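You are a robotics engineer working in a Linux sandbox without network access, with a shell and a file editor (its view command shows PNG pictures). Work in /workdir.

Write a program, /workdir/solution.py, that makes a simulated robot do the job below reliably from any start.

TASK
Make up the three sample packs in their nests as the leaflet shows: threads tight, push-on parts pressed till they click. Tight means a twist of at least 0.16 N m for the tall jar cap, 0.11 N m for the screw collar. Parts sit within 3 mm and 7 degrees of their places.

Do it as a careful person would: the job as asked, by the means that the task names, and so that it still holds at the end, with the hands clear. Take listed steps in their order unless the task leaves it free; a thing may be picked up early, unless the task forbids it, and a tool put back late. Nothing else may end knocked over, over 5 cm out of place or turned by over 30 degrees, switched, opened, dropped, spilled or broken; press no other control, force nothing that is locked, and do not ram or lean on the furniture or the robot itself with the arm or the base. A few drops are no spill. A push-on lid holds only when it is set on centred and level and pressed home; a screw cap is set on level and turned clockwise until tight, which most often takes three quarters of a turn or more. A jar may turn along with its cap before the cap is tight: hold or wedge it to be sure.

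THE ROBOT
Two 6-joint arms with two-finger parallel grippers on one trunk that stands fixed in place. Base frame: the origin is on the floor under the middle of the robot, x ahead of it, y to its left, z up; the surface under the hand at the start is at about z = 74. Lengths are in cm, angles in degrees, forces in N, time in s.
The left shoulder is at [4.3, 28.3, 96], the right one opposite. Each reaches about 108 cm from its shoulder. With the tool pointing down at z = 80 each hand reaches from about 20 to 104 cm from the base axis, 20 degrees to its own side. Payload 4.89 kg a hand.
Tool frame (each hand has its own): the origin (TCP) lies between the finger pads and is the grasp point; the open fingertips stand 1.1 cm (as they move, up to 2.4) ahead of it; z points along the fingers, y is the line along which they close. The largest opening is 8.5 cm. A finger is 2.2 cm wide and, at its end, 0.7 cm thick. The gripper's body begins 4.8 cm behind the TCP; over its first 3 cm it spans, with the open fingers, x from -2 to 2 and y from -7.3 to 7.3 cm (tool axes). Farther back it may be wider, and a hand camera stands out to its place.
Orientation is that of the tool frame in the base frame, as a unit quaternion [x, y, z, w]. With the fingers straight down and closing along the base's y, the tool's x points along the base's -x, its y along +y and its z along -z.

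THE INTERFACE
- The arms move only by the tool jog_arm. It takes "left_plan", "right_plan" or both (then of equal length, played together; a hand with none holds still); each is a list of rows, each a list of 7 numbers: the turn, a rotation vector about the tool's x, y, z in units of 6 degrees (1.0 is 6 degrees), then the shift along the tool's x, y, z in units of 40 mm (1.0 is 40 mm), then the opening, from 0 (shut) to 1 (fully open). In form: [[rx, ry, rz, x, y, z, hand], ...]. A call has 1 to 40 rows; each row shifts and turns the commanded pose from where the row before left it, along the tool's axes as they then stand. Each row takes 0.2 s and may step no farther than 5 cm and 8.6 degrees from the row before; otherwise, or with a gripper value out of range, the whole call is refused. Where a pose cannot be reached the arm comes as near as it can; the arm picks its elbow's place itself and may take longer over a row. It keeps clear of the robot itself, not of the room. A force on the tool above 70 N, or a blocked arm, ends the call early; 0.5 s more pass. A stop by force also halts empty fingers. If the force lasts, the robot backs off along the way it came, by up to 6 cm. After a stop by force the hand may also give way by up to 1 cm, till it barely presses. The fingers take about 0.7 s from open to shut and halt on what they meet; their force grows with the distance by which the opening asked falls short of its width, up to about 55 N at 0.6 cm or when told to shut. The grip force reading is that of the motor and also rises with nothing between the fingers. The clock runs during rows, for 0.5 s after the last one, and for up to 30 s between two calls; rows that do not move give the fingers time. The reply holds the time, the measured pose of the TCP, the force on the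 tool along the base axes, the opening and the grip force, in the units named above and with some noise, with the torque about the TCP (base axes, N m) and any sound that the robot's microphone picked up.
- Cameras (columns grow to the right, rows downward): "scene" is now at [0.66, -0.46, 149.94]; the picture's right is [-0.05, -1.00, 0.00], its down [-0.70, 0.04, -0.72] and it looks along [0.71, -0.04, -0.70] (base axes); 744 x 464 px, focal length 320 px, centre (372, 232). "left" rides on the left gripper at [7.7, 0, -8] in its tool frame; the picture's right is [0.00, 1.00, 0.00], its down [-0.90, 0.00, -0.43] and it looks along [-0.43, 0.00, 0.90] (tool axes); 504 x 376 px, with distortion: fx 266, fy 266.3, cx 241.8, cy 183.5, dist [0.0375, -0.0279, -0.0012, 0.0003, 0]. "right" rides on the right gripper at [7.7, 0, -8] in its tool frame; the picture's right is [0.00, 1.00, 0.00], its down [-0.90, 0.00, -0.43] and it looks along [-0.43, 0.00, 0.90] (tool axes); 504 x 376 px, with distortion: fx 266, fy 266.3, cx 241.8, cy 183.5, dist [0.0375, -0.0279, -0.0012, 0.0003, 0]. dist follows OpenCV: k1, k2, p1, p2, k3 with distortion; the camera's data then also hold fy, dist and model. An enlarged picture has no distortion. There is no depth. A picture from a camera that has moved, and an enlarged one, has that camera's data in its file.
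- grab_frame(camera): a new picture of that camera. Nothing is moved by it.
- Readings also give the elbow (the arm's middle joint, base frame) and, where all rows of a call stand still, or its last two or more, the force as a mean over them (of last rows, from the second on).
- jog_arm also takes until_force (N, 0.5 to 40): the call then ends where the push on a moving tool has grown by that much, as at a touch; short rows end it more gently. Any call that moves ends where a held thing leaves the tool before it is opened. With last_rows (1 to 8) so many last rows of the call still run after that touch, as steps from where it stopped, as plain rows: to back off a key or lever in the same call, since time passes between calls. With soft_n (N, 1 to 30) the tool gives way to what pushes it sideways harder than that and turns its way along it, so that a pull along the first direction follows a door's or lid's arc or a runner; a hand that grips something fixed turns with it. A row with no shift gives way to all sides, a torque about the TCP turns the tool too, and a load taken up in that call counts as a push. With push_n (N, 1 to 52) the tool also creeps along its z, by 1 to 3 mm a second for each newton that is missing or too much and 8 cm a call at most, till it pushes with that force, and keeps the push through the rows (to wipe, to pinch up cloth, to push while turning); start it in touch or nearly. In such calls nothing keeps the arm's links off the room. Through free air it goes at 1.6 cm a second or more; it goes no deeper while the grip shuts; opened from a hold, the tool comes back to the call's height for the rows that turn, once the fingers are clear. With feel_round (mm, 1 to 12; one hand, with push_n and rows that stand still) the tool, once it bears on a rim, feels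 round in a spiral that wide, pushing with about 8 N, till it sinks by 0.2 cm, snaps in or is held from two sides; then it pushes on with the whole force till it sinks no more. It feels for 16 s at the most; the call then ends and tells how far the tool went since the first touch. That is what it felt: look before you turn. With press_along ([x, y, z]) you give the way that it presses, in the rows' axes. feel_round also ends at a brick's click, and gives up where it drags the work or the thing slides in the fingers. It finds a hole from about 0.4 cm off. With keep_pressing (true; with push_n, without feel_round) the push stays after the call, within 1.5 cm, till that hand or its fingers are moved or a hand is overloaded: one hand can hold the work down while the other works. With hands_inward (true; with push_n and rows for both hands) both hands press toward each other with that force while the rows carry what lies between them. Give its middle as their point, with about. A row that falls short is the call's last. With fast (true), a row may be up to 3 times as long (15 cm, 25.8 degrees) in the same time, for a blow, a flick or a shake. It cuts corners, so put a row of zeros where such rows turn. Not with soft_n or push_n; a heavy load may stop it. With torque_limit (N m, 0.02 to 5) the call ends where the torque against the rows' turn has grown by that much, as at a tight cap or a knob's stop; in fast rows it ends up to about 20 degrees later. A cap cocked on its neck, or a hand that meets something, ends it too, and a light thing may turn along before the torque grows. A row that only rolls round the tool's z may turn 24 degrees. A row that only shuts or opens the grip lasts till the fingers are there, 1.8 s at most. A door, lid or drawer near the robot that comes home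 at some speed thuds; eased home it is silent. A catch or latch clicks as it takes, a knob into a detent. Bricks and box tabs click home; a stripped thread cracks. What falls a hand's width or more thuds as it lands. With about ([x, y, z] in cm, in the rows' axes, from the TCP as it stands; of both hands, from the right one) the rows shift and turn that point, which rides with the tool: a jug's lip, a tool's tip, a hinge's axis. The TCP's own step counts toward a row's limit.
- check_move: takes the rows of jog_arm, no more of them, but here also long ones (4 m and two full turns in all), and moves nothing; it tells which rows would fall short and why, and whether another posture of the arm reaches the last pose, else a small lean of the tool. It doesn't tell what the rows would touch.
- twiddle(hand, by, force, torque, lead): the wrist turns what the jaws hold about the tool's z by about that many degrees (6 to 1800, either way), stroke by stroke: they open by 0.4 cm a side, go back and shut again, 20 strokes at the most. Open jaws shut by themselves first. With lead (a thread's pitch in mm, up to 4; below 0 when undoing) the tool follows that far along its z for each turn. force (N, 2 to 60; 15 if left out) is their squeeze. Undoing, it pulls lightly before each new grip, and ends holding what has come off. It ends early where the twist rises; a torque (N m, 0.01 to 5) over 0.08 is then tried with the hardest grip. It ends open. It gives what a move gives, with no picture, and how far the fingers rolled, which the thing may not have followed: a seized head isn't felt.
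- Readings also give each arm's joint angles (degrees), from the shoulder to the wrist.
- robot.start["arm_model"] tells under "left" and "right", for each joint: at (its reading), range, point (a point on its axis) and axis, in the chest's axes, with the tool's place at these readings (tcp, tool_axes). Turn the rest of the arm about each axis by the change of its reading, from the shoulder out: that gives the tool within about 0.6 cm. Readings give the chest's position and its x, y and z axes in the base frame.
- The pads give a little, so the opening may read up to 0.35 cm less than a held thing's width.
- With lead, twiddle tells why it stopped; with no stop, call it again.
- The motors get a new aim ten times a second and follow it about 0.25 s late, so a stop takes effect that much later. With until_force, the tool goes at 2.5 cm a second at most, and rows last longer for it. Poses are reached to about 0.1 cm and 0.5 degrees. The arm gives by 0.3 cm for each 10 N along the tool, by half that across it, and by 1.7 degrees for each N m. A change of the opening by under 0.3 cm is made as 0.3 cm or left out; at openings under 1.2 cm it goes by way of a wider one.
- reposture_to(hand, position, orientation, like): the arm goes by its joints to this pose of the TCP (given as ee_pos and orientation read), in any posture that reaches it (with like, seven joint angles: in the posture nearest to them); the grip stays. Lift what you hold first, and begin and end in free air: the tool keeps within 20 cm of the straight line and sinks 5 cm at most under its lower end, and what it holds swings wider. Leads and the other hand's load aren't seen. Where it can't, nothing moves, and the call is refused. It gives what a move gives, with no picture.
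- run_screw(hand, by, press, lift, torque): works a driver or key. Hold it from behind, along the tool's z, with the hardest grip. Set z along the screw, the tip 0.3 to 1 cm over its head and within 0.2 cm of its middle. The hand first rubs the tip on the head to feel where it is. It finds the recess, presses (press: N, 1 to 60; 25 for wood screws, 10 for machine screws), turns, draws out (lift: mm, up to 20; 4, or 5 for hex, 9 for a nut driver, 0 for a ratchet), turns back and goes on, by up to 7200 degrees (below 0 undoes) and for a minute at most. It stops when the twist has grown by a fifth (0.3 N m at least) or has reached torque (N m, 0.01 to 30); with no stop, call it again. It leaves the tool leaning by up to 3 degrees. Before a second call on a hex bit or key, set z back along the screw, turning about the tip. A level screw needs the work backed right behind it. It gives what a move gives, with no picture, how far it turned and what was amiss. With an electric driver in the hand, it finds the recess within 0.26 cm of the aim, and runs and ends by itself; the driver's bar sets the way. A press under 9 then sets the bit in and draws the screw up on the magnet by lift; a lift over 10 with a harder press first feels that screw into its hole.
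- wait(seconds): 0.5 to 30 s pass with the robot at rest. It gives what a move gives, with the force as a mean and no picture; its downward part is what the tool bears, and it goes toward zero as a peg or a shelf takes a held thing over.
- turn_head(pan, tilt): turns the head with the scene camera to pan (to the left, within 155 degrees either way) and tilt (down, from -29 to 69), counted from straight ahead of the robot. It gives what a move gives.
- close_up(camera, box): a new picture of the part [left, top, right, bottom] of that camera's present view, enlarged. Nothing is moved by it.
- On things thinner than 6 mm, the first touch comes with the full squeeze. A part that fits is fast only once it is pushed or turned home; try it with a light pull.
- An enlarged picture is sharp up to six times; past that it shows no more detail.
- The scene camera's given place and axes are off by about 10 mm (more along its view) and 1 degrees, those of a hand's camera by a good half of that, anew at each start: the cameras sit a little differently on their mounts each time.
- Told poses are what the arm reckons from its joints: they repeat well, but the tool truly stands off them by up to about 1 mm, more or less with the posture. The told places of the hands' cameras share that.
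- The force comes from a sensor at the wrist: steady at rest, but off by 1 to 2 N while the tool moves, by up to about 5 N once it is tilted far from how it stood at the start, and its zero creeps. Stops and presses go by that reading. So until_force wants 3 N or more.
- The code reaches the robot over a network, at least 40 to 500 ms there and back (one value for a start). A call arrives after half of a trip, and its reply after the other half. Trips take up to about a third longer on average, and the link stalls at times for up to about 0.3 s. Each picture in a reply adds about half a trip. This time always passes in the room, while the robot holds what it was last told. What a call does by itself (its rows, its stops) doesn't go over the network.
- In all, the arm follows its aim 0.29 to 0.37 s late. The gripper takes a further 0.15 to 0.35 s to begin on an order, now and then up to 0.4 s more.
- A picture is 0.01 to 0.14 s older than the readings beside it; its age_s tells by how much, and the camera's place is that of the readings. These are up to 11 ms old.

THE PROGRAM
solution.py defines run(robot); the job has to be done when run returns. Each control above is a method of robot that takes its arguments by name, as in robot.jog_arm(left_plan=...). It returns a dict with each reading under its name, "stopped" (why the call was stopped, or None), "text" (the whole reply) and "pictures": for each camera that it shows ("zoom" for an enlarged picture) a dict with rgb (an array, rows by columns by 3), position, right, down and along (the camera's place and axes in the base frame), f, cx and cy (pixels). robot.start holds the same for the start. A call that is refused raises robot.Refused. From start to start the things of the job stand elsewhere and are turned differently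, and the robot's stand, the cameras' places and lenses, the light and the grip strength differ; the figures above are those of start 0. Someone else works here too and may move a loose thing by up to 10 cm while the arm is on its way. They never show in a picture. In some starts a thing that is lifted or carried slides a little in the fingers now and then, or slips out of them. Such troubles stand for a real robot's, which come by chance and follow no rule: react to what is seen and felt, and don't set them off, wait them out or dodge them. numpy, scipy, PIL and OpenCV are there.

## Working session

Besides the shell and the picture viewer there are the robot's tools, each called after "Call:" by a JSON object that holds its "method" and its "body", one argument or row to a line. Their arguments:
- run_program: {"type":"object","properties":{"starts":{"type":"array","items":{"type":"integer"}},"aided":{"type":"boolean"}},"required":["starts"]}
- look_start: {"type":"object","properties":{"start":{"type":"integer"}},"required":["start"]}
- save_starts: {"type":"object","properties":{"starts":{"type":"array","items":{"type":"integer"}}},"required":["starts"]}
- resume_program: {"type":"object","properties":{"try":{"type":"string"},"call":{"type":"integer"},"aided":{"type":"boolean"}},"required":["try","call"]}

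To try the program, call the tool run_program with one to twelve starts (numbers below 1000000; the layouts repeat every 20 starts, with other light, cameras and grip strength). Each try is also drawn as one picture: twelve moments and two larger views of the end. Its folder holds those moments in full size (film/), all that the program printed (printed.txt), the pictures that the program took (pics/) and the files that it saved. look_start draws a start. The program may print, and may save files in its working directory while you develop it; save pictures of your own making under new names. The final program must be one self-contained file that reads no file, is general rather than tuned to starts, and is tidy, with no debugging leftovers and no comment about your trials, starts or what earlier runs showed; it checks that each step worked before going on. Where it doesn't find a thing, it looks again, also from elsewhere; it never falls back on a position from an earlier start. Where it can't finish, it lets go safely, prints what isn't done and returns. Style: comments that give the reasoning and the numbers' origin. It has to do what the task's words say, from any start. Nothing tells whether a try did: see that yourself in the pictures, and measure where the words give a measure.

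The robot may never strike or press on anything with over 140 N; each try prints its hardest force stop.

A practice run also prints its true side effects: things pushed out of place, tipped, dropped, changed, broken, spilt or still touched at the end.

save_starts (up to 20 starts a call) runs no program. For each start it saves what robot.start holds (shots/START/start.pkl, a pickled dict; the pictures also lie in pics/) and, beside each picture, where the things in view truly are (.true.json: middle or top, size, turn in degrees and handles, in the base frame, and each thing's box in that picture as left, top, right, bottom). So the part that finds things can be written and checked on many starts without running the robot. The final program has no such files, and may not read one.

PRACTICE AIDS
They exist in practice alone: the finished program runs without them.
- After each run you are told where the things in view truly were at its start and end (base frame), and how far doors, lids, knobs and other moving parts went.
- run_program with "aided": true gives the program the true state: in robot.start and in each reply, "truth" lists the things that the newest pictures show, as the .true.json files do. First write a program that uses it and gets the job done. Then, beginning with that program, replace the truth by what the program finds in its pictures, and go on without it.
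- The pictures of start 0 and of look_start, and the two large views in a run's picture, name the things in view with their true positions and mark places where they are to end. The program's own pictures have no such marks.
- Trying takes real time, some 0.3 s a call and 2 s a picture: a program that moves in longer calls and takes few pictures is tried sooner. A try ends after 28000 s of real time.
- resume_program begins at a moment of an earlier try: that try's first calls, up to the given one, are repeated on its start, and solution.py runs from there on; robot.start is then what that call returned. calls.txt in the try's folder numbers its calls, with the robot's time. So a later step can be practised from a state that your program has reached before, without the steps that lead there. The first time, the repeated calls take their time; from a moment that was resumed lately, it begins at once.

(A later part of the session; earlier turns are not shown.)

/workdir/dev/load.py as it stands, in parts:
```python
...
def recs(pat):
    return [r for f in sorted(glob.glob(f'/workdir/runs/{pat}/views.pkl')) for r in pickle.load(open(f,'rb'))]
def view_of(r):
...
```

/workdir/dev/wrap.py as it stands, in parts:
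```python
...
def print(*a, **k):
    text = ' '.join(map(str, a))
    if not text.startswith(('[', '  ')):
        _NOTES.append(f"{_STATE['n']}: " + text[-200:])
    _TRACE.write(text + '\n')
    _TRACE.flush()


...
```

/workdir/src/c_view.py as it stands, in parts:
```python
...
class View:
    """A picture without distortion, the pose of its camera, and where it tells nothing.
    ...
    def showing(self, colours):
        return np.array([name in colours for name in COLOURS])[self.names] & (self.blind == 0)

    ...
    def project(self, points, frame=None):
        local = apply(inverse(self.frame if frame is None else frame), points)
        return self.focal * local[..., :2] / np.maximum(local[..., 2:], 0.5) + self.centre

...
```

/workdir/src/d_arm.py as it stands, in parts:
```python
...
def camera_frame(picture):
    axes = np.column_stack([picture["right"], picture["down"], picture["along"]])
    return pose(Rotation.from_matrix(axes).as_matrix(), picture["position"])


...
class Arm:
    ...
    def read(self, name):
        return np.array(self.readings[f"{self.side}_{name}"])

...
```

```bash
cd /workdir; sed -n 1,345p src/f_job.py
```

```text
# ---------------------------------------------------------------------------
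# The job
# ---------------------------------------------------------------------------


@dataclass
class Plan:
    """How a part is taken, and where it goes: to its seat if `final`, else to a better spot on the mat."""

    arm: Arm
    grip: np.ndarray
    width: float
    opening: float
    goal: np.ndarray
    final: bool


class Job:
    def __init__(self, robot):
        self.robot, self.readings, self.bench = robot, dict(robot.start), Bench()
        self.arms = [Arm(robot, self.readings, side) for side in ("left", "right")]
        self.active = None
        self.scene_error = np.eye(4)

    # ----- moving about

    def travel(self, arm, goal, opening=None):
        """Takes the hand to a pose, clear of all that is known; the other arm makes room first."""
        if self.active not in (None, arm):
            self.park()
        self.active = arm
        opening = arm.opening if opening is None else opening
        points = [hand_points(float(arm.read("finger_gap"))), hand_points(opening)]
        if arm.load:
            points[1] = apply(arm.hold, arm.load.shape.points[::3])
        route = self.bench.route(arm, goal, np.vstack(points))
        if opening != arm.opening and arm.miss(route[0]) > 1.5:
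            # The fingers keep still until they are up among nothing.
            arm.move(route[:1], step=2.5)
        arm.opening = opening
        arm.move(route)

    def park(self):
        if self.active:
            self.travel(self.active, self.active.parking, OPEN)
            self.active = None

    def aim(self, arm, target, turns, angle, distances):
        """Brings the hand's camera to look at a point, `angle` off the vertical.

        `turns` are the sides to look from (0 is the robot's); turns and distances come best first.
        """
        frames, costs = [], []
        chart = self.bench.heights([thing for thing in self.bench.placed() if apart(thing.frame, shift(*target)) < 3])
        for (i, turn), (j, distance), lean in product(enumerate(turns), enumerate(distances), (0, 10, 20)):
            # Leaning the fingers away from the robot gains reach.
            frame = spin(y=-lean) @ spin(z=turn) @ DOWN
            ray = apply(spin(z=turn) @ spin(y=-angle), (0, 0, -1))
            camera, sight = frame @ arm.mount, target - np.arange(4, distance)[:, None] * ray
            if camera[:3, 2] @ ray > np.cos(np.radians(27)) and (self.bench.at(chart, sight) < sight[:, 2]).all():
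                frames.append(shift(*target - distance * ray - camera[:3, 3]) @ frame)
                costs.append(2 * i + j + lean / 8)
        if not frames:
            return False
        costs = costs + 10 * self.bench.crowding(arm, frames, OPEN, lift=1.0)[0]
        if costs.min() >= 30:
            return False
        self.travel(arm, frames[costs.argmin()], OPEN)
        return True

    def arms_for(self, spot):
        """Both arms, first the one whose shoulder is nearer."""
        return sorted(self.arms, key=lambda arm: np.linalg.norm((spot - arm.hinges[0])[:2]))

    # ----- finding things

    def scene_views(self):
        """The whole bench from the head, and six enlargements that overlap by more than a part."""
        lens = self.robot.grab_frame(camera="scene")["pictures"]["scene"]
        pictures = [lens]
        for x, y in product((50, 86), (42, 0, -42)):
            corners = np.array(list(product((x - 21, x + 21), (y - 25, y + 25), (TABLE, TABLE + 8))))
            pictures.append(enlarge(self.robot, "scene", lens, camera_frame(lens), corners))
        return pictures

    def read_scene(self, pictures, layout=False):
        whole, *enlarged = pictures
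        view = View(whole, self.scene_error @ camera_frame(whole))
        if layout:
            self.bench.read_layout(view)
        self.bench.observe([View(picture, self.scene_error @ camera_frame(picture), view.mat) for picture in enlarged])

    def survey(self):
        """Takes the hands out of the head's view and reads the bench, if need be with the head turned otherwise."""
        for arm in self.arms:
            arm.move([shift(z=(arm.parking - arm.frame)[2, 3]) @ arm.frame, arm.parking])
        for pan, head_tilt in ((0, 48), (10, 42), (-10, 54)):
            try:
                self.park()
                self.readings.update(self.robot.turn_head(pan=pan, tilt=head_tilt))
                self.read_bench()
                return
            except Trouble as trouble:
                print(f"looking again: {trouble}")
        raise Trouble("the fixture was not found")

    def read_bench(self):
        """Finds everything from the head, then puts all three cameras right on the fixture."""
        pictures = self.scene_views()
        self.read_scene(pictures, layout=True)
        from_head = self.bench.fixture.frame
        for arm in self.arms[::-1]:
            self.calibrate(arm)
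        # The head camera's error of a degree shifts the whole bench by some 2 cm.
        fixture = self.bench.fixture.frame
        self.scene_error = shift(*(fixture - from_head)[:2, 3])
        for thing in self.bench.placed():
            thing.frame = None
        self.read_scene(pictures, layout=True)
        self.bench.fixture.frame = fixture

    def calibrate(self, arm):
        """Finds how the camera truly sits on the hand, and the fixture's pose, from views all round it."""
        fixture, views, poses = self.bench.fixture, [], []
        points, tangents = fixture.shape.lines
        # Nine unknowns: the camera's shift and turn on its mount, the fixture's x, y and yaw.
        values, spread = np.zeros(9), np.array([0.6] * 6 + [3.0] * 3)

        def placed(values):
            return fixture.frame @ shift(*values[6:8]) @ spin(z=values[8])

        def camera(view):
            return lambda values: inverse(placed(values)) @ view.frame @ nudge(values[:6])

        def misses(values):
            pixels = [view.project(points, camera(view)(values)) - view.project(apply(frame, points))
                      for view, frame in zip(views, poses)]
            return np.r_[np.ravel(pixels), 10 * values / spread]

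        for turn, distance in ((0, 30), (-40, 26), (-80, 22), (0, 20), (40, 26), (80, 22)):
            middle = apply(placed(values), (0, 0, Fixture.TOP))
            if not self.aim(arm, middle, [turn, 0.8 * turn], 25, [distance, distance + 3]):
                continue
            view = arm.look(middle, 12)
            # Each view starts from where those before it put the fixture; the first, from its silhouette.
            frame = view.frame @ inverse(camera(view)(values))
            if not views:
                for changes in ([shift(z=z / 2) for z in range(-5, 6)], [spin(z=a) for a in range(-4, 5)]):
                    frame = max((view.match(fixture, frame @ c, 5) for c in changes), key=lambda entry: entry[1])[0]
            for doubt in (0.2, 0.5, 1.0):
                found = measure([view], fixture.shape, frame, doubt * np.array([1, 1, 1, 0.7, 0.7, 1.5]), tries=4000)[0]
                found, share = measure([view], fixture.shape, found, [0.1, 0.1, 0.2, 0.7, 0.7, 0.5])
                # A true fit bears out over 0.8 of the edges, a false one up to 0.65.
                if share > 0.72:
                    views.append(view)
                    poses.append(found)
                    values = least_squares(misses, values).x
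                    break
        if len(views) < 3:
            raise Trouble(f"the {arm.side} camera does not make out the fixture")
        seen = [view.sees(apply(frame, points)) for view, frame in zip(views, poses)]
        sights = [(view, points[s], tangents[s], camera(view)) for view, s in zip(views, seen)]
        values, share = fit_edges(sights, values, spread, [4, 3, 2, 2])
        if share < 0.5:
            raise Trouble(f"the views of the {arm.side} camera do not agree")
        arm.mount, fixture.frame = arm.mount @ nudge(values[:6]), placed(values)

    def look_round(self, spot, part):
        """Looks down on the mat round a spot, wide enough for a part moved by 10 cm."""
        arm = self.arms_for(spot)[0]
        if not any(self.aim(arm, spot, [0, 30, -30, 60, -60], angle, [26, 30, 22]) for angle in (20, 40, 55)):
            return False
        view = arm.look(spot, 16)
        sought = self.bench.stand if self.bench.hung(part) else part
        if part not in self.bench.observe([view], sought):
            return False
        if part.upset and sought is part:
            return self.study(arm, part)
        part.frame, share = self.remeasure(view, part, part.frame, 0.2, 8)
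        # An empty stand's own edges bear out up to 0.7 of the pump's.
        return share > (0.55 if sought is part else 0.77)

    def study(self, arm, part):
        """Settles how a fallen part lies, from close views down on it and onto both its ends."""
        views, middle = [], apply(part.frame, part.shape.middle)
        along = wrap(yaw(part.frame) + 90, 180) if 45 < tilt(part.frame) < 135 else 70
        for turn, angle in ((0, 5), (along, 40), (wrap(along + 180), 40)):
            if self.aim(arm, middle, turn + np.array([0, 20, -20, 40, -40, 60, -60]), angle, [20, 23, 26]):
                view = arm.look(middle, part.shape.size + 2)
                views.append(view if self.bench.over_fixture(middle) else self.bench.mask(view, part))
                if len(views) == 1:
                    part.frame = views[0].match(part, part.frame, 4)[0]
                    middle = apply(part.frame, part.shape.middle)
        return bool(views) and self.bench.observe_fallen(views, part)

    def look_at_seat(self, part):
        """Measures a part that was let go on or over its pack; False if it is not there."""
        seat = self.bench.seat(part)
        nearer, turned = self.arms_for(seat[:3, 3])[0], spin(z=yaw(inverse(seat) @ part.frame))
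        # The barrel's wall dims the piston too much; that is looked at down the bore.
        angle, distances = (0, [20, 22, 24]) if part.shape is PISTON else (38, [17, 19, 22, 25])
        for arm, turns in ((self.active or nearer, [0, 15, -15]), (nearer, [50, -50, 30, -30])):
            if not self.aim(arm, apply(seat, part.shape.middle), yaw(seat) + np.array(turns), angle, distances):
                continue
            frames = [seat @ turned @ shift(z=height) for height in (0, part.short, part.entry)]
            view = arm.look([apply(frame, part.shape.points) for frame in frames], 0.7)
            # The wider search is for a cocked part. Chance edges bear out up to 0.67 of a pose off the seat.
            for way, start in product((0.1, 0.4), frames):
                frame, share = self.remeasure(view, part, start, way, 20 * way)
                needed = 0.6 if way == 0.1 and start is frames[0] else 0.75
                if share > needed and (not part.upset or view.shows(part, frame)):
                    front = view.label(part) if part.label else 0
                    part.frame, part.front_known = frame @ spin(z=front or 0), front is not None
                    return True
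        return False

    def remeasure(self, view, part, frame, way, turn):
        """A part's pose from its edges, given about how far off and turned `frame` may be."""
        bench, lying = self.bench, tilt(frame) > 10
        spread = [way, way, 0.07, 0, 0, turn if part.period or lying else 0]
        behind = [bench.stand] if bench.hung(part) else []
        if bench.on_fixture(part):
            spread[2:5], behind = way * np.array([1.5, 15, 15]), [bench.fixture, *bench.pack(part)]
        elif lying:
            spread[2:5], behind = (0.1, 3, 3), bench.neighbours(part)
        return measure([view], part.shape, frame, spread, behind=behind)

    def confirm(self, arm, part):
        """Measures the part once more from where the hand is; returns the view if it shows the part."""
        view = arm.look(apply(part.frame, part.shape.points), 1.0)
        frame, share = self.remeasure(view, part, part.frame, 0.15, 3)
        if share < 0.5:
            return None
        part.frame = frame
        return view

    def find(self, part):
        """Looks where the part was, then over the whole bench from the head, at its pack, and patch by patch."""
        def look_there():
            return part.frame is not None and self.look_round(apply(part.frame, part.shape.middle), part)

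        def forget():
            part.frame, part.upset = None, True
            if bench.hung(part):
                bench.stand.frame = None

        bench, part.front_known = self.bench, False
        if bench.on_fixture(part):
            if self.look_at_seat(part):
                return
            part.upset = True
        if part.upset and part.frame is not None:
            below = shift(*apply(part.frame, part.shape.middle)[:2], TABLE)
            if part is bench.dip_pump and bench.stand.frame is not None and apart(below, bench.stand.frame) < 3:
                # It may have dropped back into its stand.
                bench.stand.shape, part.frame = FULL_STAND, bench.stand.frame @ HUNG
                if look_there():
                    part.upset = False
                    return
                bench.stand.shape = STAND
            part.frame = below
        if look_there():
            return
        forget()
        self.park()
        self.read_scene(self.scene_views())
        if look_there():
            return
        part.frame = bench.seat(part) @ shift(z=part.entry)
        if not bench.hung(part) and self.study(self.arms_for(part.frame[:3, 3])[0], part):
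            return
        for y, x in product((12, 38, -12, -38), (45, 66, 87)):
            forget()
            if self.look_round(np.array([x, y, TABLE]), part):
                return
        forget()
        raise Trouble(f"the {part.name} is nowhere to be seen")

    def find_front(self, arm, part):
        """Looks at a container from side after side until its label shows, and turns its frame to it."""
        def look_from(side):
            target = apply(part.frame, (0, 0, np.mean(part.label[:2])))
            turns = yaw(part.frame) + side + np.array([0, 15, -15, 30, -30])
            view = self.aim(arm, target, turns, 38, [17, 19, 22, 25]) and self.confirm(arm, part)
            if view:
                return view.label(part)
            unseen.append(side)
            return None

        part.frame, unseen = part.frame @ spin(z=-90 * round(yaw(part.frame) / 90)), []
        for side in (0, 90, -90, 180):
            front = look_from(side)
            if front is not None:
                # Seen at a slant, a label that bends round a part gives its place only to 4 degrees.
                closer = look_from(front) if abs(wrap(front - side)) > 50 and not part.period else None
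                front = front if closer is None else closer
                break
        else:
            # It is taken to be on a side that the arm could not get round to; the nest will show.
            front = unseen[-1] if unseen else 0
        part.frame, part.front_known = part.frame @ spin(z=front), True

    # ----- taking and setting down

    def plan(self, part):
        """Prefers a grip that also seats the part; else finds a stop on the mat that brings it nearer to that."""
        bench, arms = self.bench, self.arms_for(part.frame[:3, 3])
        middle = apply(part.frame, part.shape.middle)
        under = bench.at(grow(bench.heights([part]), 1 / bench.CELL), middle)
        part.floor = np.clip(under, TABLE, middle[2])
        seats = [bench.seat(part) @ spin(z=turn) for turn in range(0, 1 if part.label or part.period else 360, 15)]
        stops = [(part.righting_grips, range(0, 360, 30)), (part.shifting_grips, (-30, 0, 30))]
        # Righting takes a hand that leans low, so a part that lies in a tight place is first taken out of it.
        if 45 < tilt(part.frame) < 135 and bench.at(bench.room(part), middle) < 7:
            stops.reverse()
        for find_grips, turns in [(part.seating_grips, ()), *stops]:
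            grips = find_grips()
            for arm in arms if grips else ():
                spots = bench.free_spots(part, [arm, self.arms_for(seats[0][:3, 3])[0]], 2)
                places = [shift(*spot) @ spin(z=turn) for spot in spots for turn in turns] or seats
                plan = self.best_plan(part, arm, grips, places, final=not turns)
                if plan:
                    return plan
        return None

    def best_plan(self, part, arm, grips, places, final):
        def slant(frames):
            return np.array([180 - tilt(frame) for frame in frames])

        # What bears the part is no obstacle: the grip is chosen to clear that.
        bench, pack = self.bench, self.bench.pack(part)
        support = [bench.stand] if bench.hung(part) else pack if apart(part.frame, bench.seat(part)) < 2 else []
        picks, widths = np.array([part.frame @ grip.tool for grip in grips]), np.array([grip.width for grip in grips])
        # 0.8 cm of play on each side, or half that where the part stands close to others.
        for play in (1.6, 0.8):
            openings = np.minimum(widths + play, OPEN)
            costs, joints = bench.crowding(arm, picks, openings, [part, *support], lift=4.0)
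            costs += (slant(picks) / 25 + 8 * abs(picks[:, 2, 1]) + [grip.cost for grip in grips]
                      + abs(joints - arm.joints)[:, 5] / 300)
            pairs = [(i, place @ grips[i].lie) for i in np.argsort(costs)[:30] if costs[i] < np.inf for place in places]
            if not pairs:
                continue
            chosen = [i for i, _ in pairs]
```

```bash
cd /workdir; sed -n 345,680p src/f_job.py
```

```text
            chosen = [i for i, _ in pairs]
            puts = [shift(z=part.short * final) @ goal @ grips[i].tool for i, goal in pairs]
            lift = part.entry - part.short + 2 if final else 4.0
            totals, ends = bench.crowding(arm, puts, np.minimum(widths[chosen] + 1, OPEN), [part, *pack * final], lift)
            totals += costs[chosen] + slant(puts) / 25 + abs(ends - joints[chosen])[:, 5] / 200
            # The camera sees most from the robot's side, and the arm has most room there.
            totals += abs(ends[:, 5]) / 300
            if totals.min() < np.inf:
                i, goal = pairs[totals.argmin()]
                return Plan(arm, grips[i].tool, widths[i], openings[i], goal, final)
        return None

    def take(self, arm, part, plan):
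        """Measures the part once more from just above, then lowers the fingers round it and shuts them."""
        def over(height):
            return shift(z=height) @ part.frame @ plan.grip

        top = apply(part.frame, part.shape.points)[:, 2].max()
        clear = top + 1.0 - apply(over(0), hand_points(plan.opening))[:, 2].min()
        self.travel(arm, over(clear), plan.opening)
        if not self.confirm(arm, part):
            raise Trouble(f"the {part.name} is not where it was")
        arm.move([over(clear - 0.5)], step=1.0)
        if arm.follow([over(0)], step=0.45, until_force=8) and arm.miss(over(0)) > 0.3:
            part.upset = True
            raise Trouble(f"the fingers met something beside the {part.name}")
        arm.trim(over(0))
        # Shutting pushes the part to the middle between the pads.
        hold = inverse(arm.frame) @ part.frame
        hold[1, 3] -= (hold @ plan.grip)[1, 3]
        arm.jaws(0)
        # The pads give: the opening reads up to 0.35 cm under the width.
        if not -0.45 < arm.read("finger_gap") - plan.width < 0.25:
            part.upset = True
            raise Trouble(f"the fingers did not shut on the {part.name}")
        arm.load, arm.hold, arm.width, self.bench.held = part, hold, arm.read("finger_gap"), part
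        if self.bench.hung(part):
            self.bench.stand.shape = STAND

    def check_hold(self, arm, view):
        """Measures the part in the fingers; it may have slid along them or swung between them."""
        part, tool = arm.load, arm.frame
        turn = 1.0 if part.period else 0
        slid, share = measure([view], part.shape, tool @ arm.hold, [0.06, 0.03, 0.25, 0, 0.3, turn], tool)
        swung, better = measure([view], part.shape, tool @ arm.hold, [0.2, 0.03, 0.4, 0, 7, turn], tool)
        # A small part shows its tilt only to some 2 degrees, so a swing has to fit clearly better.
        if better > share + 0.15:
            slid, share = swung, better
        # A true fit bears out some 0.7 of the edges or more, a false one under 0.5.
        if share > 0.55:
            arm.hold = inverse(tool) @ slid
        return share > 0.55

    def release(self, arm):
        """Opens just enough to come free, and draws the fingers up past the part's top."""
        part = arm.load
        part.frame, arm.load, self.bench.held = arm.frame @ arm.hold, None, None
        gap = float(arm.read("finger_gap"))
        heights = apply(part.frame, part.shape.points)[:, 2] - apply(arm.frame, hand_points(gap))[:, 2].min()
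        across = abs(apply(arm.hold, part.shape.points)[heights > 0.4, 1])
        arm.jaws(max(2 * across.max(initial=0) + 0.7, gap + 1.0))
        arm.move([shift(z=max(heights.max(), 0) + 1.0) @ arm.frame], step=1.5)

    def set_down(self, arm, goal):
        part = arm.load
        self.travel(arm, shift(z=2) @ goal @ inverse(arm.hold))
        self.check_hold(arm, arm.look(apply(arm.frame @ arm.hold, part.shape.points), 1.0))
        arm.move([shift(z=1.2) @ goal @ inverse(arm.hold)], step=1.0)
        self.lower(arm)
        part.upset = tilt(goal) > 5

    def lower(self, arm):
        """Lowers the load, or else the fingertips, until they touch, and lets go."""
        way = apply(arm.frame, hand_points(arm.width))[:, 2].min() - TABLE
        arm.follow([shift(z=-way) @ arm.frame], step=0.25, until_force=4)
        self.release(arm)

    # ----- fitting

    def line_up(self, arm, goal):
        """Measures the held part and its seat in one picture, so that the arm's own errors cancel."""
        part, bench = arm.load, self.bench
        mouth = apply(goal, (0, 0, part.entry))
        rim = mouth + 2.5 * np.array([(1, 1, 0), (1, -1, 0), (-1, 1, 0), (-1, -1, 0), (0, 0, -1.2)])
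        view = arm.look(np.vstack([apply(arm.frame @ arm.hold, part.shape.points), rim]), 0.7)
        if not self.check_hold(arm, view):
            raise Trouble(f"the {part.name} has shifted too far in the fingers")
        part.frame = arm.frame @ arm.hold
        below = Group([bench.fixture] if part.label else bench.pack(part), mouth)
        moved, share = measure([view], below, np.eye(4), [0.08, 0.08, 0.03, 0, 0, 0], behind=[part])
        if share < 0.4:
            raise Trouble(f"the seat for the {part.name} is not as it should be")
        return shift(*(bench.seat(part) - goal)[:3, 3] + moved[:3, 3] * [1, 1, 0]) @ goal

    def insert(self, arm, goal):
        """Lowers the part until it meets resistance; True if that is where it should be."""
        part = arm.load

        def tool(height):
            return shift(z=height) @ goal @ inverse(arm.hold)

        def left():
            return (arm.frame @ arm.hold)[2, 3] - goal[2, 3] - part.short

        arm.move([tool(part.entry + 0.5)], step=1.0)
        arm.trim(tool(part.entry + 0.5))
        # A chamfer that guides the part adds some newtons of drag, so a stop is tried again harder.
        for force in (5, 12):
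            arm.follow([tool(part.short - 0.35)], step=0.25, until_force=force)
            if left() < 0.33 or arm.clicked:
                return True
        arm.rest(3, push_n=10, feel_round=3)
        arm.follow([shift(z=-max(left(), 0) - 0.3) @ arm.frame], step=0.25, until_force=8)
        return left() < 0.33

    def press(self, arm):
        """Pushes, harder each time, until the part clicks; push fits take up to 45 N. Returns the last force."""
        felt = 0.0
        for force in (20, 35, 50):
            if not arm.clicked:
                arm.rest(8, push_n=force)
                felt = arm.read("force")[2]
        # The push leaves the arm's aim 0.5 mm deeper for each newton; most of that is taken back.
        arm.jog([[0, 0, 0, 0, 0, -0.042 * felt / 4]])
        return felt

    def touch(self, arm, part):
        """Sets the shut fingertips down on the middle of a part; returns the pose that they came from."""
        x, y, _ = apply(part.frame, part.shape.middle)
        top = shift(x, y, apply(part.frame, part.shape.points)[:, 2].max() + 0.8 + tip(0))
        frames = [top @ spin(z=turn) @ DOWN for turn in (0, 30, -30, 60, -60, 90, -90)]
        costs = self.bench.crowding(arm, frames, 0, [part, *self.bench.pack(part)], lift=1.0)[0]
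        if costs.min() == np.inf:
            raise Trouble(f"the hand cannot get at the {part.name}")
        above = frames[costs.argmin()]
        self.travel(arm, above, 0)
        arm.trim(above)
        arm.follow([shift(z=-1.6) @ above], step=0.25, until_force=4)
        return above

    def press_top(self, arm, part):
        """Presses a part home with the fingertips, where it slid in the grip or was let go early."""
        arm.clicked = False
        above = self.touch(arm, part)
        # What bears the whole 50 N without a sound had gone home before.
        part.home = self.press(arm) > 45 or arm.clicked
        arm.move([above], step=1.0)

    def drag(self, arm, part):
        """Draws a part that no grip can take 4 cm into the open; the pads hold better than the mat."""
        outline, room = apply(part.frame, part.shape.points), np.minimum(self.bench.room(part), 4)
        above, part.upset = self.touch(arm, part), True
        ways = [apply(spin(z=turn), (4, 0, 0)) for turn in range(0, 360, 15)]
        gains = [self.bench.at(room, np.vstack([outline + way / 2, outline + way])).mean() for way in ways]
        # The hand has to get up and away again from where it ends.
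        way = ways[np.argmax(gains * arm.solve([shift(*way[:2], 6) @ above for way in ways])[1])]
        arm.follow([shift(*way) @ arm.frame], step=0.3, push_n=3)
        part.frame = shift(*way) @ part.frame
        arm.move([shift(*way) @ above], step=0.5)

    def roll_range(self, arm, lowest):
        """How far the hand can roll back and ahead from a pose over a pack, in degrees clockwise."""
        part, rolls = arm.load, np.arange(-340, 341, 10)
        frames = [lowest @ spin(z=roll) for roll in rolls]
        costs = self.bench.crowding(arm, frames, part.width + 1.0, self.bench.pack(part))[0]
        last = arm.joints[5] - arm.axes[5, 2] * rolls
        blocked = (costs == np.inf) | (last < arm.limits[5, 0]) | (last > arm.limits[5, 1])
        return (max(rolls[blocked & (rolls < 0)], default=-350) + 10,
                min(rolls[blocked & (rolls > 0)], default=350) - 10)

    def screw(self, arm, goal):
        """Turns the held cap clockwise, stroke by stroke, until the wrist feels it tight.

        Each stroke begins with a new, upright grip. The pocket keeps the square container from turning along.
        """
        part, grip = arm.load, arm.load.grip(0)
        lowest = shift(*(arm.frame @ arm.hold)[:2, 3], goal[2, 3]) @ spin(z=yaw(arm.frame @ DOWN)) @ grip
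        back, ahead = self.roll_range(arm, lowest)
        roll, turned, drags = 0, 0, []
        # The threads take some two turns; one that takes four has not caught.
        while turned < 1440 and ahead - back > 20:
            arm.load = None
            arm.jaws(part.width + 1.0)
            # A running thread drags with 0.03 N m over what the sensor reads with the fingers open.
            drags.append(arm.read("wrist_torque")[2] + 0.03)
            count = int((roll - back) / 23) + 1
            arm.jog([[0, 0, (back - roll) / count / 6, 0, 0, 0]] * count + [[0] * 6])
            arm.trim(shift(z=part.short / 2) @ lowest @ spin(z=back))
            arm.jaws(0)
            arm.load, arm.hold, roll, step = part, inverse(grip), back, 3
            while roll + step <= ahead:
                arm.jog([[0, 0, step / 6, 0, 0, 0], [0] * 6], push_n=5)
                roll, turned, twist = roll + step, turned + step, arm.read("wrist_torque")[2]
                rise = twist - np.median(drags)
                # With the drag, this is half as much again as the task asks, and short of the thread's end.
                if rise > 1.3 * part.twist:
                    return True
                # The twist rises over the last 30 degrees, so steps of 20 feel it before the hard stop.
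                step = 20 if rise < 0.035 else 3
                drags += [twist] * (step == 20)
        return False

    def assemble(self, arm, goal):
        """Brings the held part to its seat, fits it and lets go."""
        part, arm.clicked = arm.load, False
        if not self.bench.caught(part):
            part.home = False
            if self.bench.on_fixture(part) and not part.label:
                # A cocked part can wedge on its pack and lift it along, so it is set straight first.
                straight = shift(z=self.bench.off_seat(part)[1]) @ goal @ inverse(arm.hold)
                arm.follow([straight], step=0.5, until_force=10)
            for _ in range(3):
                self.travel(arm, shift(z=part.entry + 1.3) @ goal @ inverse(arm.hold))
                goal = self.line_up(arm, goal)
                if self.insert(arm, goal):
                    break
            else:
                raise Trouble(f"the {part.name} does not go onto its seat")
        elif part.period or part.label:
            arm.trim(arm.frame @ spin(z=yaw(inverse(goal) @ part.frame)))
        if part.twist:
            part.home = self.screw(arm, goal)
        elif part.clicks and not part.home:
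            self.press(arm)
            part.home = arm.clicked
        self.release(arm)

    def let_go(self):
        """After a mishap: sets down what is still held, and opens the fingers."""
        arm = self.active
        if arm is None:
            return
        part, gap = arm.load, float(arm.read("finger_gap"))
        if part and gap < 0.3:
            # It is looked for under the place where it left the fingers.
            part.frame, part.upset, arm.load, self.bench.held = arm.frame @ arm.hold, True, None, None
        elif part:
            if gap < arm.width - 0.4:
                # It was caught again by a thinner place, and may hang as low as from its very top.
                top = apply(arm.hold, part.shape.points)[:, 2].min()
                arm.hold, arm.width = shift(z=tip(gap) - top) @ arm.hold, gap
            lie = part.lying(pose((arm.frame @ arm.hold)[:3, :3]))
            try:
                self.set_down(arm, shift(*self.bench.free_spots(part, [arm], 1)[0]) @ lie)
            except Trouble:
                arm.width = 0.0
                self.lower(arm)
            part.upset = True
        elif arm.opening == 0 and gap > 0.3:
            arm.jaws(gap + 1.5)

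    def fit(self, part):
        """Looks at the part and does what is left to do for it, until a look shows it in its place."""
        bench, troubles = self.bench, []
        # An upturned part in a tight place takes five rounds; the same trouble four times over will not mend.
        for _ in range(16):
            try:
                self.let_go()
                self.find(part)
                arm = self.arms_for(part.frame[:3, 3])[0]
                if part.label and not part.front_known and tilt(part.frame) < 15:
                    self.find_front(arm, part)
                if bench.sits(part):
                    part.frame, part.fitted = bench.seat(part), True
                    return
                if part.clicks and bench.caught(part) and not part.home:
                    self.press_top(arm, part)
                    continue
                plan = self.plan(part)
                if plan is None:
                    self.drag(arm, part)
                    continue
                self.take(plan.arm, part, plan)
                (self.assemble if plan.final else self.set_down)(plan.arm, plan.goal)
            except (Trouble, self.robot.Refused) as trouble:
                print(f"trying again: {trouble}")
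                troubles.append(str(trouble))
                if troubles.count(str(trouble)) == 4:
                    return

    def check_barrel(self):
        """The round barrel alone can turn in its pocket while it is worked on.

        So its label is read again at the end, and the finished pack is turned back by its overcap.
        """
        barrel, overcap = (part for part in self.bench.parts if part.shape in (BARREL, OVERCAP))
        for _ in range(4):
            if not (overcap.fitted and self.look_at_seat(barrel)):
                return
            turn = yaw(inverse(self.bench.seat(barrel)) @ barrel.frame)
            barrel.fitted = abs(turn) < 4
            plan = None if barrel.fitted else self.plan(overcap)
            if plan is None:
                return
            self.take(plan.arm, overcap, plan)
            plan.arm.trim(plan.arm.frame @ spin(z=turn))
            self.release(plan.arm)

    def work(self):
        """Fits the parts in the leaflet's order; a pack that lacks a part gets none of its later ones."""
        self.survey()
        parts = self.bench.parts
        # What fails in the first round may succeed in the second, once the bench is emptier.
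        for _, (i, part) in product(range(2), enumerate(parts)):
            if not part.fitted and all(other.fitted for other in parts[:i] if other.nest == part.nest):
                self.fit(part)
        self.check_barrel()

    def withdraw(self):
        """Lets go of whatever is held and takes the hands clear."""
        for _ in range(3):
            try:
                self.let_go()
                self.park()
                return
            except (Trouble, self.robot.Refused) as trouble:
                print(f"trying again: {trouble}")
                self.active.follow([shift(z=4) @ self.active.frame], step=1.0)


def run(robot):
    job = Job(robot)
    try:
        job.work()
    except (Trouble, robot.Refused) as trouble:
        print(f"stopped: {trouble}")
    finally:
        job.withdraw()
        missing = [part.name for part in job.bench.parts if not part.fitted]
        print("not done: " + ", ".join(missing) if missing else "all three packs are made up")
```

```bash
cd /workdir; awk 'length>120{print FILENAME": "FNR}' src/*.py; ls shots | wc -l; ls shots/7509 shots/7509/pics; nproc; python3 - <<'E'
import pickle,json
s=pickle.load(open('/workdir/shots/7509/start.pkl','rb'))
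print(s.keys()); print({k:(v if k!='rgb' else v.shape) for k,v in s['pictures']['left'].items()})
print(open('/workdir/shots/7509/pics/000_scene.true.json').read()[:900])
E
ls runs/035_start10815 runs/035_start10815/pics | head -30; cat dev/pics.py
```

```text
160
shots/7509:
pics
start.pkl

shots/7509/pics:
000_left.json
000_left.png
000_left.true.json
000_right.json
000_right.png
000_right.true.json
000_scene.json
000_scene.png
000_scene.true.json
2
dict_keys(['stopped', 'text', 'time', 'left_ee_pos', 'left_orientation', 'left_force', 'left_wrist_torque', 'left_finger_gap', 'left_gripper_force', 'left_joint angles', 'left_elbow', 'right_ee_pos', 'right_orientation', 'right_force', 'right_wrist_torque', 'right_finger_gap', 'right_gripper_force', 'right_joint angles', 'right_elbow', 'chest position', 'chest axes', 'head pan, tilt', 'pictures', 'arm_model'])
{'position': array([ 56.91,  22.26, 113.44]), 'right': array([-1.1e-03,  1.0e+00, -3.0e-04]), 'down': array([0.9025, 0.001 , 0.4308]), 'along': array([ 4.308e-01,  3.000e-04, -9.025e-01]), 'f': 266.0, 'cx': 241.8, 'cy': 183.5, 'fy': 266.3, 'dist': array([ 0.0375, -0.0279, -0.0012,  0.0003,  0.    ]), 'model': 'radial', 'age_s': 0.054, 'rgb': (376, 504, 3)}
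{"time_s": 0.0, "things": [{"name": "square jar", "centre": [82.1, 14.3, 76.3], "size": [5.2, 5.2, 4.7], "yaw": 175.0, "tilt": 0, "foot_top_z": [74.0, 78.7], "box": [293, 215, 309, 233]}, {"name": "refill pod", "centre": [63.0, -3.2, 76.2], "size": [4.4, 4.4, 4.4], "yaw": 64.0, "tilt": 0, "foot_top_z": [74.0, 78.4], "box": [345, 249, 358, 267]}, {"name": "sealing disc", "centre": [66.9, 7.0, 75.0], "size": [4.3, 4.3, 2.0], "yaw": 162.0, "tilt": 0, "foot_top_z": [74.0, 76.0], "box": [315, 251, 328, 261]}, {"name": "square bottle", "centre": [59.5, -45.7, 78.0], "size": [3.8, 3.8, 8.0], "yaw": 42.0, "tilt": 0, "foot_top_z": [74.0, 82.0], "box": [470, 239, 490, 262]}, {"name": "dip tube pump", "centre": [74.7, -30.7, 79.2], "size": [2.2, 2.2, 9.0], "yaw": -74.0, "tilt": 0, "foot_top_z": [74.7, 83.7], "box": [422, 211, 429, 218]}, {"name": "airless barrel", "centre": [56.7, -33.1, 77.9], "si
runs/035_start10815:
calls.txt
film
film.png
pics
printed.txt
solution.py

runs/035_start10815/pics:
000_left.json
000_left.png
000_right.json
000_right.png
000_scene.json
000_scene.png
005_scene.json
005_scene.png
006_zoom.json
006_zoom.png
007_zoom.json
007_zoom.png
008_zoom.json
008_zoom.png
009_zoom.json
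009_zoom.png
010_zoom.json
010_zoom.png
011_zoom.json
011_zoom.png
014_zoom.json
"""pics.py RUN lo hi [RUN lo hi]: zoom pictures of a plain run -> /tmp/a.png"""
import glob,cv2,numpy as np,re,sys
ims=[]; a=sys.argv[1:]
for run,lo,hi in zip(a[::3],a[1::3],a[2::3]):
    for f in sorted(glob.glob(f'/workdir/runs/{run}/pics/*zoom*.*g')):
        n=re.findall(r'/(\d+)_',f)[-1]
        if int(lo)<=int(n)<=int(hi):
            im=cv2.resize(cv2.imread(f),(240,180),interpolation=cv2.INTER_AREA)[::-1,::-1].copy()
            cv2.putText(im,run[-3:]+':'+n,(3,14),0,0.5,(0,255,255),1); ims.append(im)
while len(ims)%6: ims.append(0*ims[0])
cv2.imwrite('/tmp/a.png',np.vstack([np.hstack(ims[i:i+6]) for i in range(0,len(ims),6)]))
```

```bash
cd /workdir; export OPENBLAS_NUM_THREADS=1; cat > dev/mats.py <<'E'
exec(open('/workdir/dev/load.py').read())
import json,os
rows=[]
for d in sorted(glob.glob('/workdir/shots/*'),key=lambda s:int(s.split('/')[-1])):
    s=pickle.load(open(d+'/start.pkl','rb')); n=int(d.split('/')[-1])
    for cam in ('scene','left','right'):
        p=s['pictures'][cam]
        v=View(p,camera_frame(p))
        # reference: median colour of the pixels that fall on the mat's middle
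        g=np.array([(x,y,74) for x in np.arange(50,88,.5) for y in np.arange(-45,45,.5)])
        u=v.project(g); H,W=v.names.shape
        ok=(u[:,0]>5)&(u[:,0]<W-5)&(u[:,1]>5)&(u[:,1]<(H-5 if cam=='scene' else H*.55))
        px=np.int32(u[ok]); c=np.log(v.rgb[px[:,1],px[:,0]]+6)
        col=np.c_[c[:,0]-c[:,1],c[:,2]-c[:,1],c.mean(1)]
        ref=np.median(col,axis=0)
        raw=p['rgb'].astype(float); 
        m=v.showing(('mat',)); m=cv2.erode(np.uint8(m),np.ones((9,9)))>0
        grain=(raw-cv2.GaussianBlur(raw,(0,0),2))[m].std() if m.any() else 0
        rows.append((n,cam,*v.mat,*(v.mat-ref),v.showing(('mat',)).mean(),grain,(raw.max(2)>=254).mean()))
pickle.dump(rows,open('/tmp/mats.pkl','wb'))
for cam in ('scene','left','right'):
    R=[r for r in rows if r[1]==cam]; A=np.array([r[2:] for r in R]); N=[r[0] for r in R]
    print(cam)
    for k,name in enumerate('rg bg L d_rg d_bg d_L share grain sat'.split()):
        o=np.argsort(A[:,k]); print(f'  {name:6s}',[(N[i],round(A[i,k],2)) for i in o[:3]],round(np.median(A[:,k]),2),[(N[i],round(A[i,k],2)) for i in o[-3:]])
E
python3 dev/mats.py 2>&1 | sed 's/np.float64//g'
```

```text
scene
  rg     [(11916, (-0.45)), (330, (-0.42)), (0, (-0.4))] -0.31 [(321, (-0.26)), (331, (-0.25)), (334, (-0.25))]
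  bg     [(10, (-0.17)), (377, (-0.15)), (334, (-0.14))] -0.07 [(311, (0.01)), (395, (0.02)), (11916, (0.03))]
  L      [(19, (4.39)), (18, (4.46)), (360, (4.47))] 4.69 [(36, (5.01)), (393, (5.02)), (378, (5.11))]
  d_rg   [(12, (-0.02)), (306, (-0.01)), (312, (-0.01))] -0.0 [(14, (0.0)), (319, (0.0)), (3, (0.0))]
  d_bg   [(312, (-0.0)), (317, (-0.0)), (28, (-0.0))] -0.0 [(302, (0.0)), (20017, (0.0)), (322, (0.0))]
  d_L    [(20011, (-0.1)), (388, (-0.09)), (332, (-0.08))] -0.02 [(37, (0.01)), (381, (0.02)), (374, (0.02))]
  share  [(318, (0.15)), (9, (0.16)), (333, (0.16))] 0.23 [(352, (0.35)), (347, (0.35)), (10, (0.38))]
  grain  [(326, (0.91)), (366, (0.99)), (6, (1.02))] 2.07 [(16, (3.4)), (20002, (3.44)), (36, (4.02))]
  sat    [(22, (0.0)), (34, (0.0)), (311, (0.0))] 0.0 [(20003, (0.03)), (36, (0.05)), (378, (0.18))]
left
  rg     [(322, (-0.45)), (7509, (-0.39)), (2, (-0.39))] -0.31 [(304, (-0.24)), (36, (-0.24)), (20004, (-0.21))]
  bg     [(20004, (-0.18)), (377, (-0.15)), (10, (-0.14))] -0.07 [(341, (0.02)), (339, (0.03)), (311, (0.03))]
  L      [(20006, (4.51)), (336, (4.57)), (22, (4.57))] 4.78 [(369, (5.07)), (335, (5.07)), (20003, (5.09))]
  d_rg   [(20002, (-0.02)), (311, (-0.02)), (31, (-0.02))] -0.01 [(389, (-0.0)), (39, (-0.0)), (19, (-0.0))]
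  d_bg   [(20002, (-0.01)), (377, (-0.01)), (328, (-0.01))] -0.0 [(322, (-0.0)), (29, (-0.0)), (360, (0.0))]
  d_L    [(20000, (-0.07)), (362, (-0.07)), (20002, (-0.06))] -0.02 [(326, (0.01)), (6, (0.02)), (321, (0.03))]
  share  [(20000, (0.4)), (26, (0.49)), (20006, (0.51))] 0.68 [(29, (0.79)), (322, (0.8)), (362, (0.8))]
  grain  [(29, (0.72)), (308, (0.72)), (336, (0.73))] 1.2 [(309, (2.39)), (341, (2.4)), (345, (2.43))]
  sat    [(5, (0.0)), (6, (0.0)), (4, (0.0))] 0.0 [(335, (0.06)), (14, (0.07)), (20003, (0.08))]
right
  rg     [(387, (-0.45)), (7509, (-0.43)), (337, (-0.42))] -0.31 [(12, (-0.22)), (20006, (-0.22)), (317, (-0.21))]
  bg     [(20006, (-0.17)), (21, (-0.15)), (329, (-0.15))] -0.08 [(311, (0.02)), (2, (0.02)), (7509, (0.04))]
  L      [(25, (4.52)), (382, (4.57)), (357, (4.59))] 4.81 [(363, (5.06)), (371, (5.1)), (306, (5.18))]
  d_rg   [(346, (-0.02)), (20002, (-0.01)), (32, (-0.01))] 0.0 [(315, (0.01)), (329, (0.01)), (20003, (0.01))]
  d_bg   [(346, (-0.01)), (354, (-0.01)), (14, (-0.01))] -0.0 [(323, (0.01)), (315, (0.01)), (343, (0.01))]
  d_L    [(353, (-0.02)), (14, (-0.02)), (342, (-0.02))] 0.04 [(20003, (0.11)), (20006, (0.12)), (6, (0.13))]
  share  [(386, (0.5)), (394, (0.51)), (331, (0.51))] 0.66 [(329, (0.79)), (320, (0.79)), (9, (0.8))]
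  grain  [(389, (0.71)), (332, (0.72)), (359, (0.73))] 1.31 [(393, (2.39)), (353, (2.43)), (357, (2.45))]
  sat    [(1, (0.0)), (2, (0.0)), (3, (0.0))] 0.0 [(363, (0.04)), (7509, (0.04)), (306, (0.09))]
```

```bash
cd /workdir; export OPENBLAS_NUM_THREADS=1; cat runs/035_start10815/pics/014_zoom.json; echo; sed -n 1,20p runs/035_start10815/calls.txt | cut -c1-150; tail -32 runs/035_start10815/calls.txt | cut -c1-150; cat runs/035_start10815/printed.txt; ls runs | tail -40 | tr '\n' ' '
```

```text
{"position": [58.46, -7.29, 104.37], "right": [0.0026, 1.0, 0.0052], "down": [0.9039, -0.0046, 0.4277], "along": [0.4277, 0.0036, -0.9039], "f": 475.4, "cx": 255.2, "cy": 190.4, "age_s": 0.044}
1 3.3 s jog_arm
2 5.8 s jog_arm
3 7.2 s turn_head
4 7.5 s grab_frame
5 7.9 s close_up
6 8.4 s close_up
7 8.8 s close_up
8 9.3 s close_up
9 9.7 s close_up
10 10.2 s close_up
11 17.6 s jog_arm
12 17.9 s close_up
13 22.7 s jog_arm
14 22.9 s close_up
15 27.0 s jog_arm
16 27.3 s close_up
17 32.6 s jog_arm
18 32.9 s close_up
19 37.1 s jog_arm
20 37.5 s close_up
396 853.6 s close_up
397 857.3 s jog_arm
398 857.7 s close_up
399 862.1 s jog_arm
400 862.4 s close_up
401 864.1 s jog_arm
402 866.3 s jog_arm
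403 868.7 s jog_arm
404 872.7 s jog_arm
405 873.0 s close_up
406 874.9 s jog_arm
407 878.6 s jog_arm
408 881.2 s jog_arm
409 882.3 s jog_arm
410 883.9 s jog_arm
411 885.9 s jog_arm
412 888.6 s jog_arm
413 888.9 s close_up
414 891.8 s jog_arm
415 892.2 s close_up
416 895.0 s jog_arm
417 897.6 s jog_arm
418 897.9 s close_up
419 899.7 s jog_arm
420 901.9 s jog_arm
421 904.3 s jog_arm
422 905.6 s jog_arm
423 907.2 s jog_arm
424 909.1 s jog_arm
425 912.4 s jog_arm
426 912.7 s close_up
427 917.4 s jog_arm
trying again: the sealing disc is not where it was
all three packs are made up
030_start67 031_start67 032_start100 032_start101 032_start102 032_start103 032_start104 032_start105 032_start106 032_start107 032_start108 032_start109 032_start110 032_start111 033_start112 033_start113 033_start114 033_start115 033_start116 033_start117 033_start118 033_start119 033_start1234 033_start424242 033_start5677 033_start90213 034_start73 034_start76 035_start10815 035_start11916 035_start13018 035_start14119 035_start2000 035_start3103 035_start4204 035_start5306 035_start6408 035_start7509 035_start8611 035_start9712 
```

```bash
cd /workdir; python3 dev/pics.py 035_start10815 395 440; ls runs/035_start10815/pics | grep zoom.png | tail -9 | tr '\n' ' '
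```

```text
430_zoom.png 444_zoom.png 446_zoom.png 448_zoom.png 453_zoom.png 462_zoom.png 464_zoom.png 467_zoom.png 475_zoom.png 
```

View /tmp/a.png

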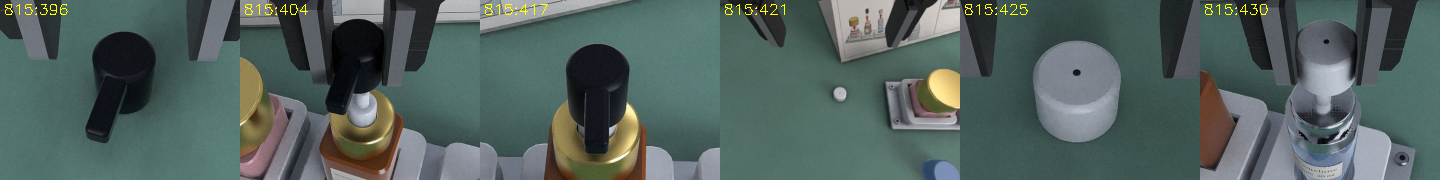

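```bash
cd /workdir; python3 - <<'E'
import cv2,numpy as np
ims=[]
for n in (462,464,467,475):
    im=cv2.imread(f'runs/035_start10815/pics/{n}_zoom.png')[::-1,::-1].copy(); cv2.putText(im,str(n),(3,18),0,0.6,(0,255,255),1); ims.append(im)
cv2.imwrite('/tmp/a.png',np.vstack([np.hstack(ims[:2]),np.hstack(ims[2:])]))
E
cat runs/035_start10815/pics/{464,475}_zoom.json
```

```text
{"position": [62.37, -17.57, 94.37], "right": [-0.0125, 0.9999, -0.0051], "down": [0.9037, 0.0135, 0.428], "along": [0.428, 0.0008, -0.9038], "f": 635.7, "cx": 265.7, "cy": -12.1, "age_s": 0.031}{"position": [62.35, -17.6, 94.33], "right": [-0.0073, 1.0, -0.0025], "down": [0.9029, 0.0078, 0.4298], "along": [0.4298, 0.0009, -0.9029], "f": 633.0, "cx": 262.1, "cy": -12.4, "age_s": 0.05}
```

View /tmp/a.png

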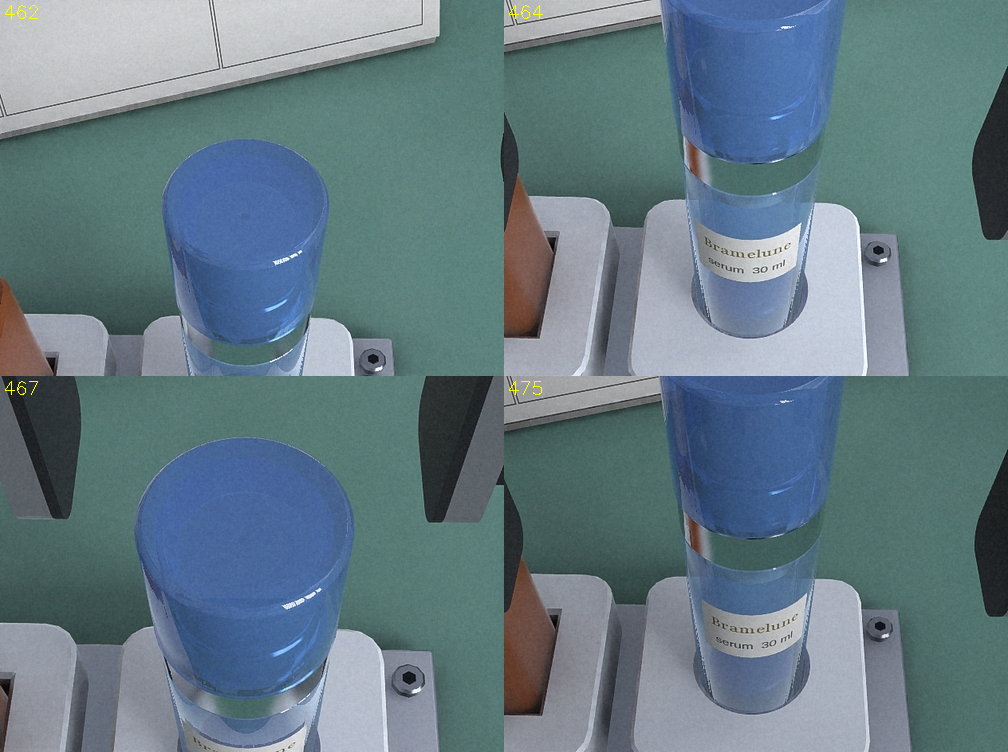

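```bash
cd /workdir; export OPENBLAS_NUM_THREADS=1; cat dev/wrap.py | head -120; ls runs/*/views.pkl | wc -l; ls runs/*/views.pkl | tr '\n' ' ' | sed 's/runs\///g; s/\/views.pkl//g'
```

```text
# ======================= development wrapper (not part of the final program) =======================
import pickle as _pickle, time as _time, traceback as _tb, functools as _ft
np.set_printoptions(precision=2, suppress=True, linewidth=200)
_plain_run = run
_LOG = []
_STATE = dict(truth={}, n=0, depth=0, job=None, t=0.0)
_NOTES = []
_print = print
_TRACE = open('trace.txt', 'w')


def print(*a, **k):
    text = ' '.join(map(str, a))
    if not text.startswith(('[', '  ')):
        _NOTES.append(f"{_STATE['n']}: " + text[-200:])
    _TRACE.write(text + '\n')
    _TRACE.flush()


def _say(*a):
    print(f"[{_STATE['n']:4d} {_STATE['t']:6.1f}]" + "  " * _STATE['depth'], *a, flush=True)


class _Proxy:
    def __init__(self, robot):
        self._r, self.Refused, self.start = robot, robot.Refused, robot.start
        self._note('start', {}, robot.start)

    def _note(self, name, kw, r):
        slim = dict(r)
        slim['pictures'] = {k: {a: b for a, b in p.items() if a != 'rgb'} for k, p in r.get('pictures', {}).items()}
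        _LOG.append((name, kw, slim))
        _STATE['t'] = r.get('time', _STATE['t'])
        for t in r.get('truth') or []:
            _STATE['truth'][t['name']] = t

    def __getattr__(self, name):
        def call(**kw):
            try:
                r = getattr(self._r, name)(**kw)
            except self.Refused as e:
                _STATE['n'] += 1
                _LOG.append((name, kw, str(e)))
                _say('REFUSED', name, e)
                raise
            _STATE['n'] += 1
            self._note(name, kw, r)
            if name == 'jog_arm':
                side = 'left' if 'left_plan' in kw else 'right'
                opt = {k: v for k, v in kw.items() if not k.endswith('_plan')}
                heard = [l for l in r['text'].split('\n') if 'heard' in l]
                if (opt and opt != {'push_n': 5}) or r['stopped'] or heard:
                    _say('jog', len(kw[side + '_plan']), opt, 'z', r[side + '_ee_pos'][2], 'F', r[side + '_force'], 'Tz', r[side + '_wrist_torque'][2],
                         'gap', r[side + '_finger_gap'], (r['stopped'] or '')[:70], heard or '')
            return r
        return call


def _err(part, frame=None):
    t = _STATE['truth'].get(part.name)
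    frame = part.frame if frame is None else frame
    if frame is None:
        return f"{part.name}: none"
    mid = apply(frame, (-0.85 * (part.shape is SPOUT), 0, part.shape.height / 2))
    s = f"{part.name} at {mid} yaw {yaw(frame):.0f} tilt {tilt(frame):.0f}"
    if t:
        s += f" ERR {mid - t['centre']} yaw {wrap(yaw(frame) - t['yaw'] - 90):.0f} truetilt {t['tilt']}"
    return s


def _trace(cls, name, before=None, after=None):
    inner = getattr(cls, name)

    @_ft.wraps(inner)
    def outer(*a, **k):
        if before:
            _say(name, before(*a, **k))
        _STATE['depth'] += 1
        try:
            r = inner(*a, **k)
        finally:
            _STATE['depth'] -= 1
        if after:
            _say(name, '->', after(r, *a, **k))
        return r
    setattr(cls, name, outer)


def _six(f):
    return np.r_[f[:3, 3], rotvec(f)]


def _hooks():
    exec(open('/dev/null').read())


_trace(Job, 'fit', lambda j, p: '=========== ' + p.name, lambda r, j, p: f"{p.name} fitted={p.fitted}")
_trace(Job, 'survey', None, lambda r, j: '\n      '.join([''] + [_err(p) for p in j.bench.parts]))
_trace(Job, 'calibrate', None, lambda r, j, a: f"{a.side} mount {_six(inverse(inverse(a.home_frame) @ camera_frame(a.lens)) @ a.mount)} fixture {_six(j.bench.fixture.frame)}")
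_trace(Job, 'look_round', None, lambda r, j, s, p: f"{r} {_err(p)}")
_trace(Job, 'find_front', None, lambda r, j, a, p: _err(p))
_trace(Job, 'plan', None, lambda r, j, p: r and f"{r.arm.side} final={r.final} pick yaw {yaw(p.frame @ r.grip @ DOWN):.0f} slant {180 - tilt(p.frame @ r.grip):.0f} put yaw {yaw(r.goal @ r.grip @ DOWN):.0f} slant {180 - tilt(r.goal @ r.grip):.0f} tilt {tilt(r.goal):.0f} open {r.opening:.1f} goal {r.goal[:3, 3]}")
_trace(Job, 'take', None, lambda r, j, a, p, pl: f"{_err(p)} gap {a.read('finger_gap')} hold {_six(a.hold @ DOWN)}")
_trace(Job, 'check_hold', None, lambda r, j, a, v: f"{r} {_err(a.load, a.frame @ a.hold)} hold {a.hold[:3, 3]}")
_trace(Job, 'line_up', None, lambda r, j, a, g: f"{r[:3, 3] - j.bench.seat(a.load)[:3, 3]}")
_trace(Job, 'insert', None, lambda r, j, a, g: f"{r} left {((a.frame @ a.hold)[:3, 3] - g[:3, 3])}")
_trace(Job, 'press', None, lambda r, j, a, *k: f"{r}")
_trace(Job, 'screw', None, lambda r, j, a, *k: f"{r}")
_trace(Job, 'look_at_seat', None, lambda r, j, p: f"{r} {_err(p)} off seat {np.array(j.bench.off_seat(p))}")
_trace(Job, 'press_top', lambda j, a, p: p.name, lambda r, j, a, p: p.home)
_trace(Job, 'drag', lambda j, a, p: _err(p), lambda r, j, a, p: _err(p))
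_trace(Job, 'set_down', lambda j, a, g: f"{g[:3, 3]} tilt {tilt(g):.0f}")
_measure0 = measure


def measure(views, shape, f, *a, **k):
    r = _measure0(views, shape, f, *a, **k)
    if len(views) == 1:
24
015_start1 015_start2 016_start0 016_start3 016_start4 016_start7 017_start13 017_start15 017_start7 017_start9 019_start10 019_start11 020_start16 020_start17 020_start18 020_start19 022_start0 022_start1 022_start2 022_start3 024_start20 024_start21 024_start23 024_start24 
```

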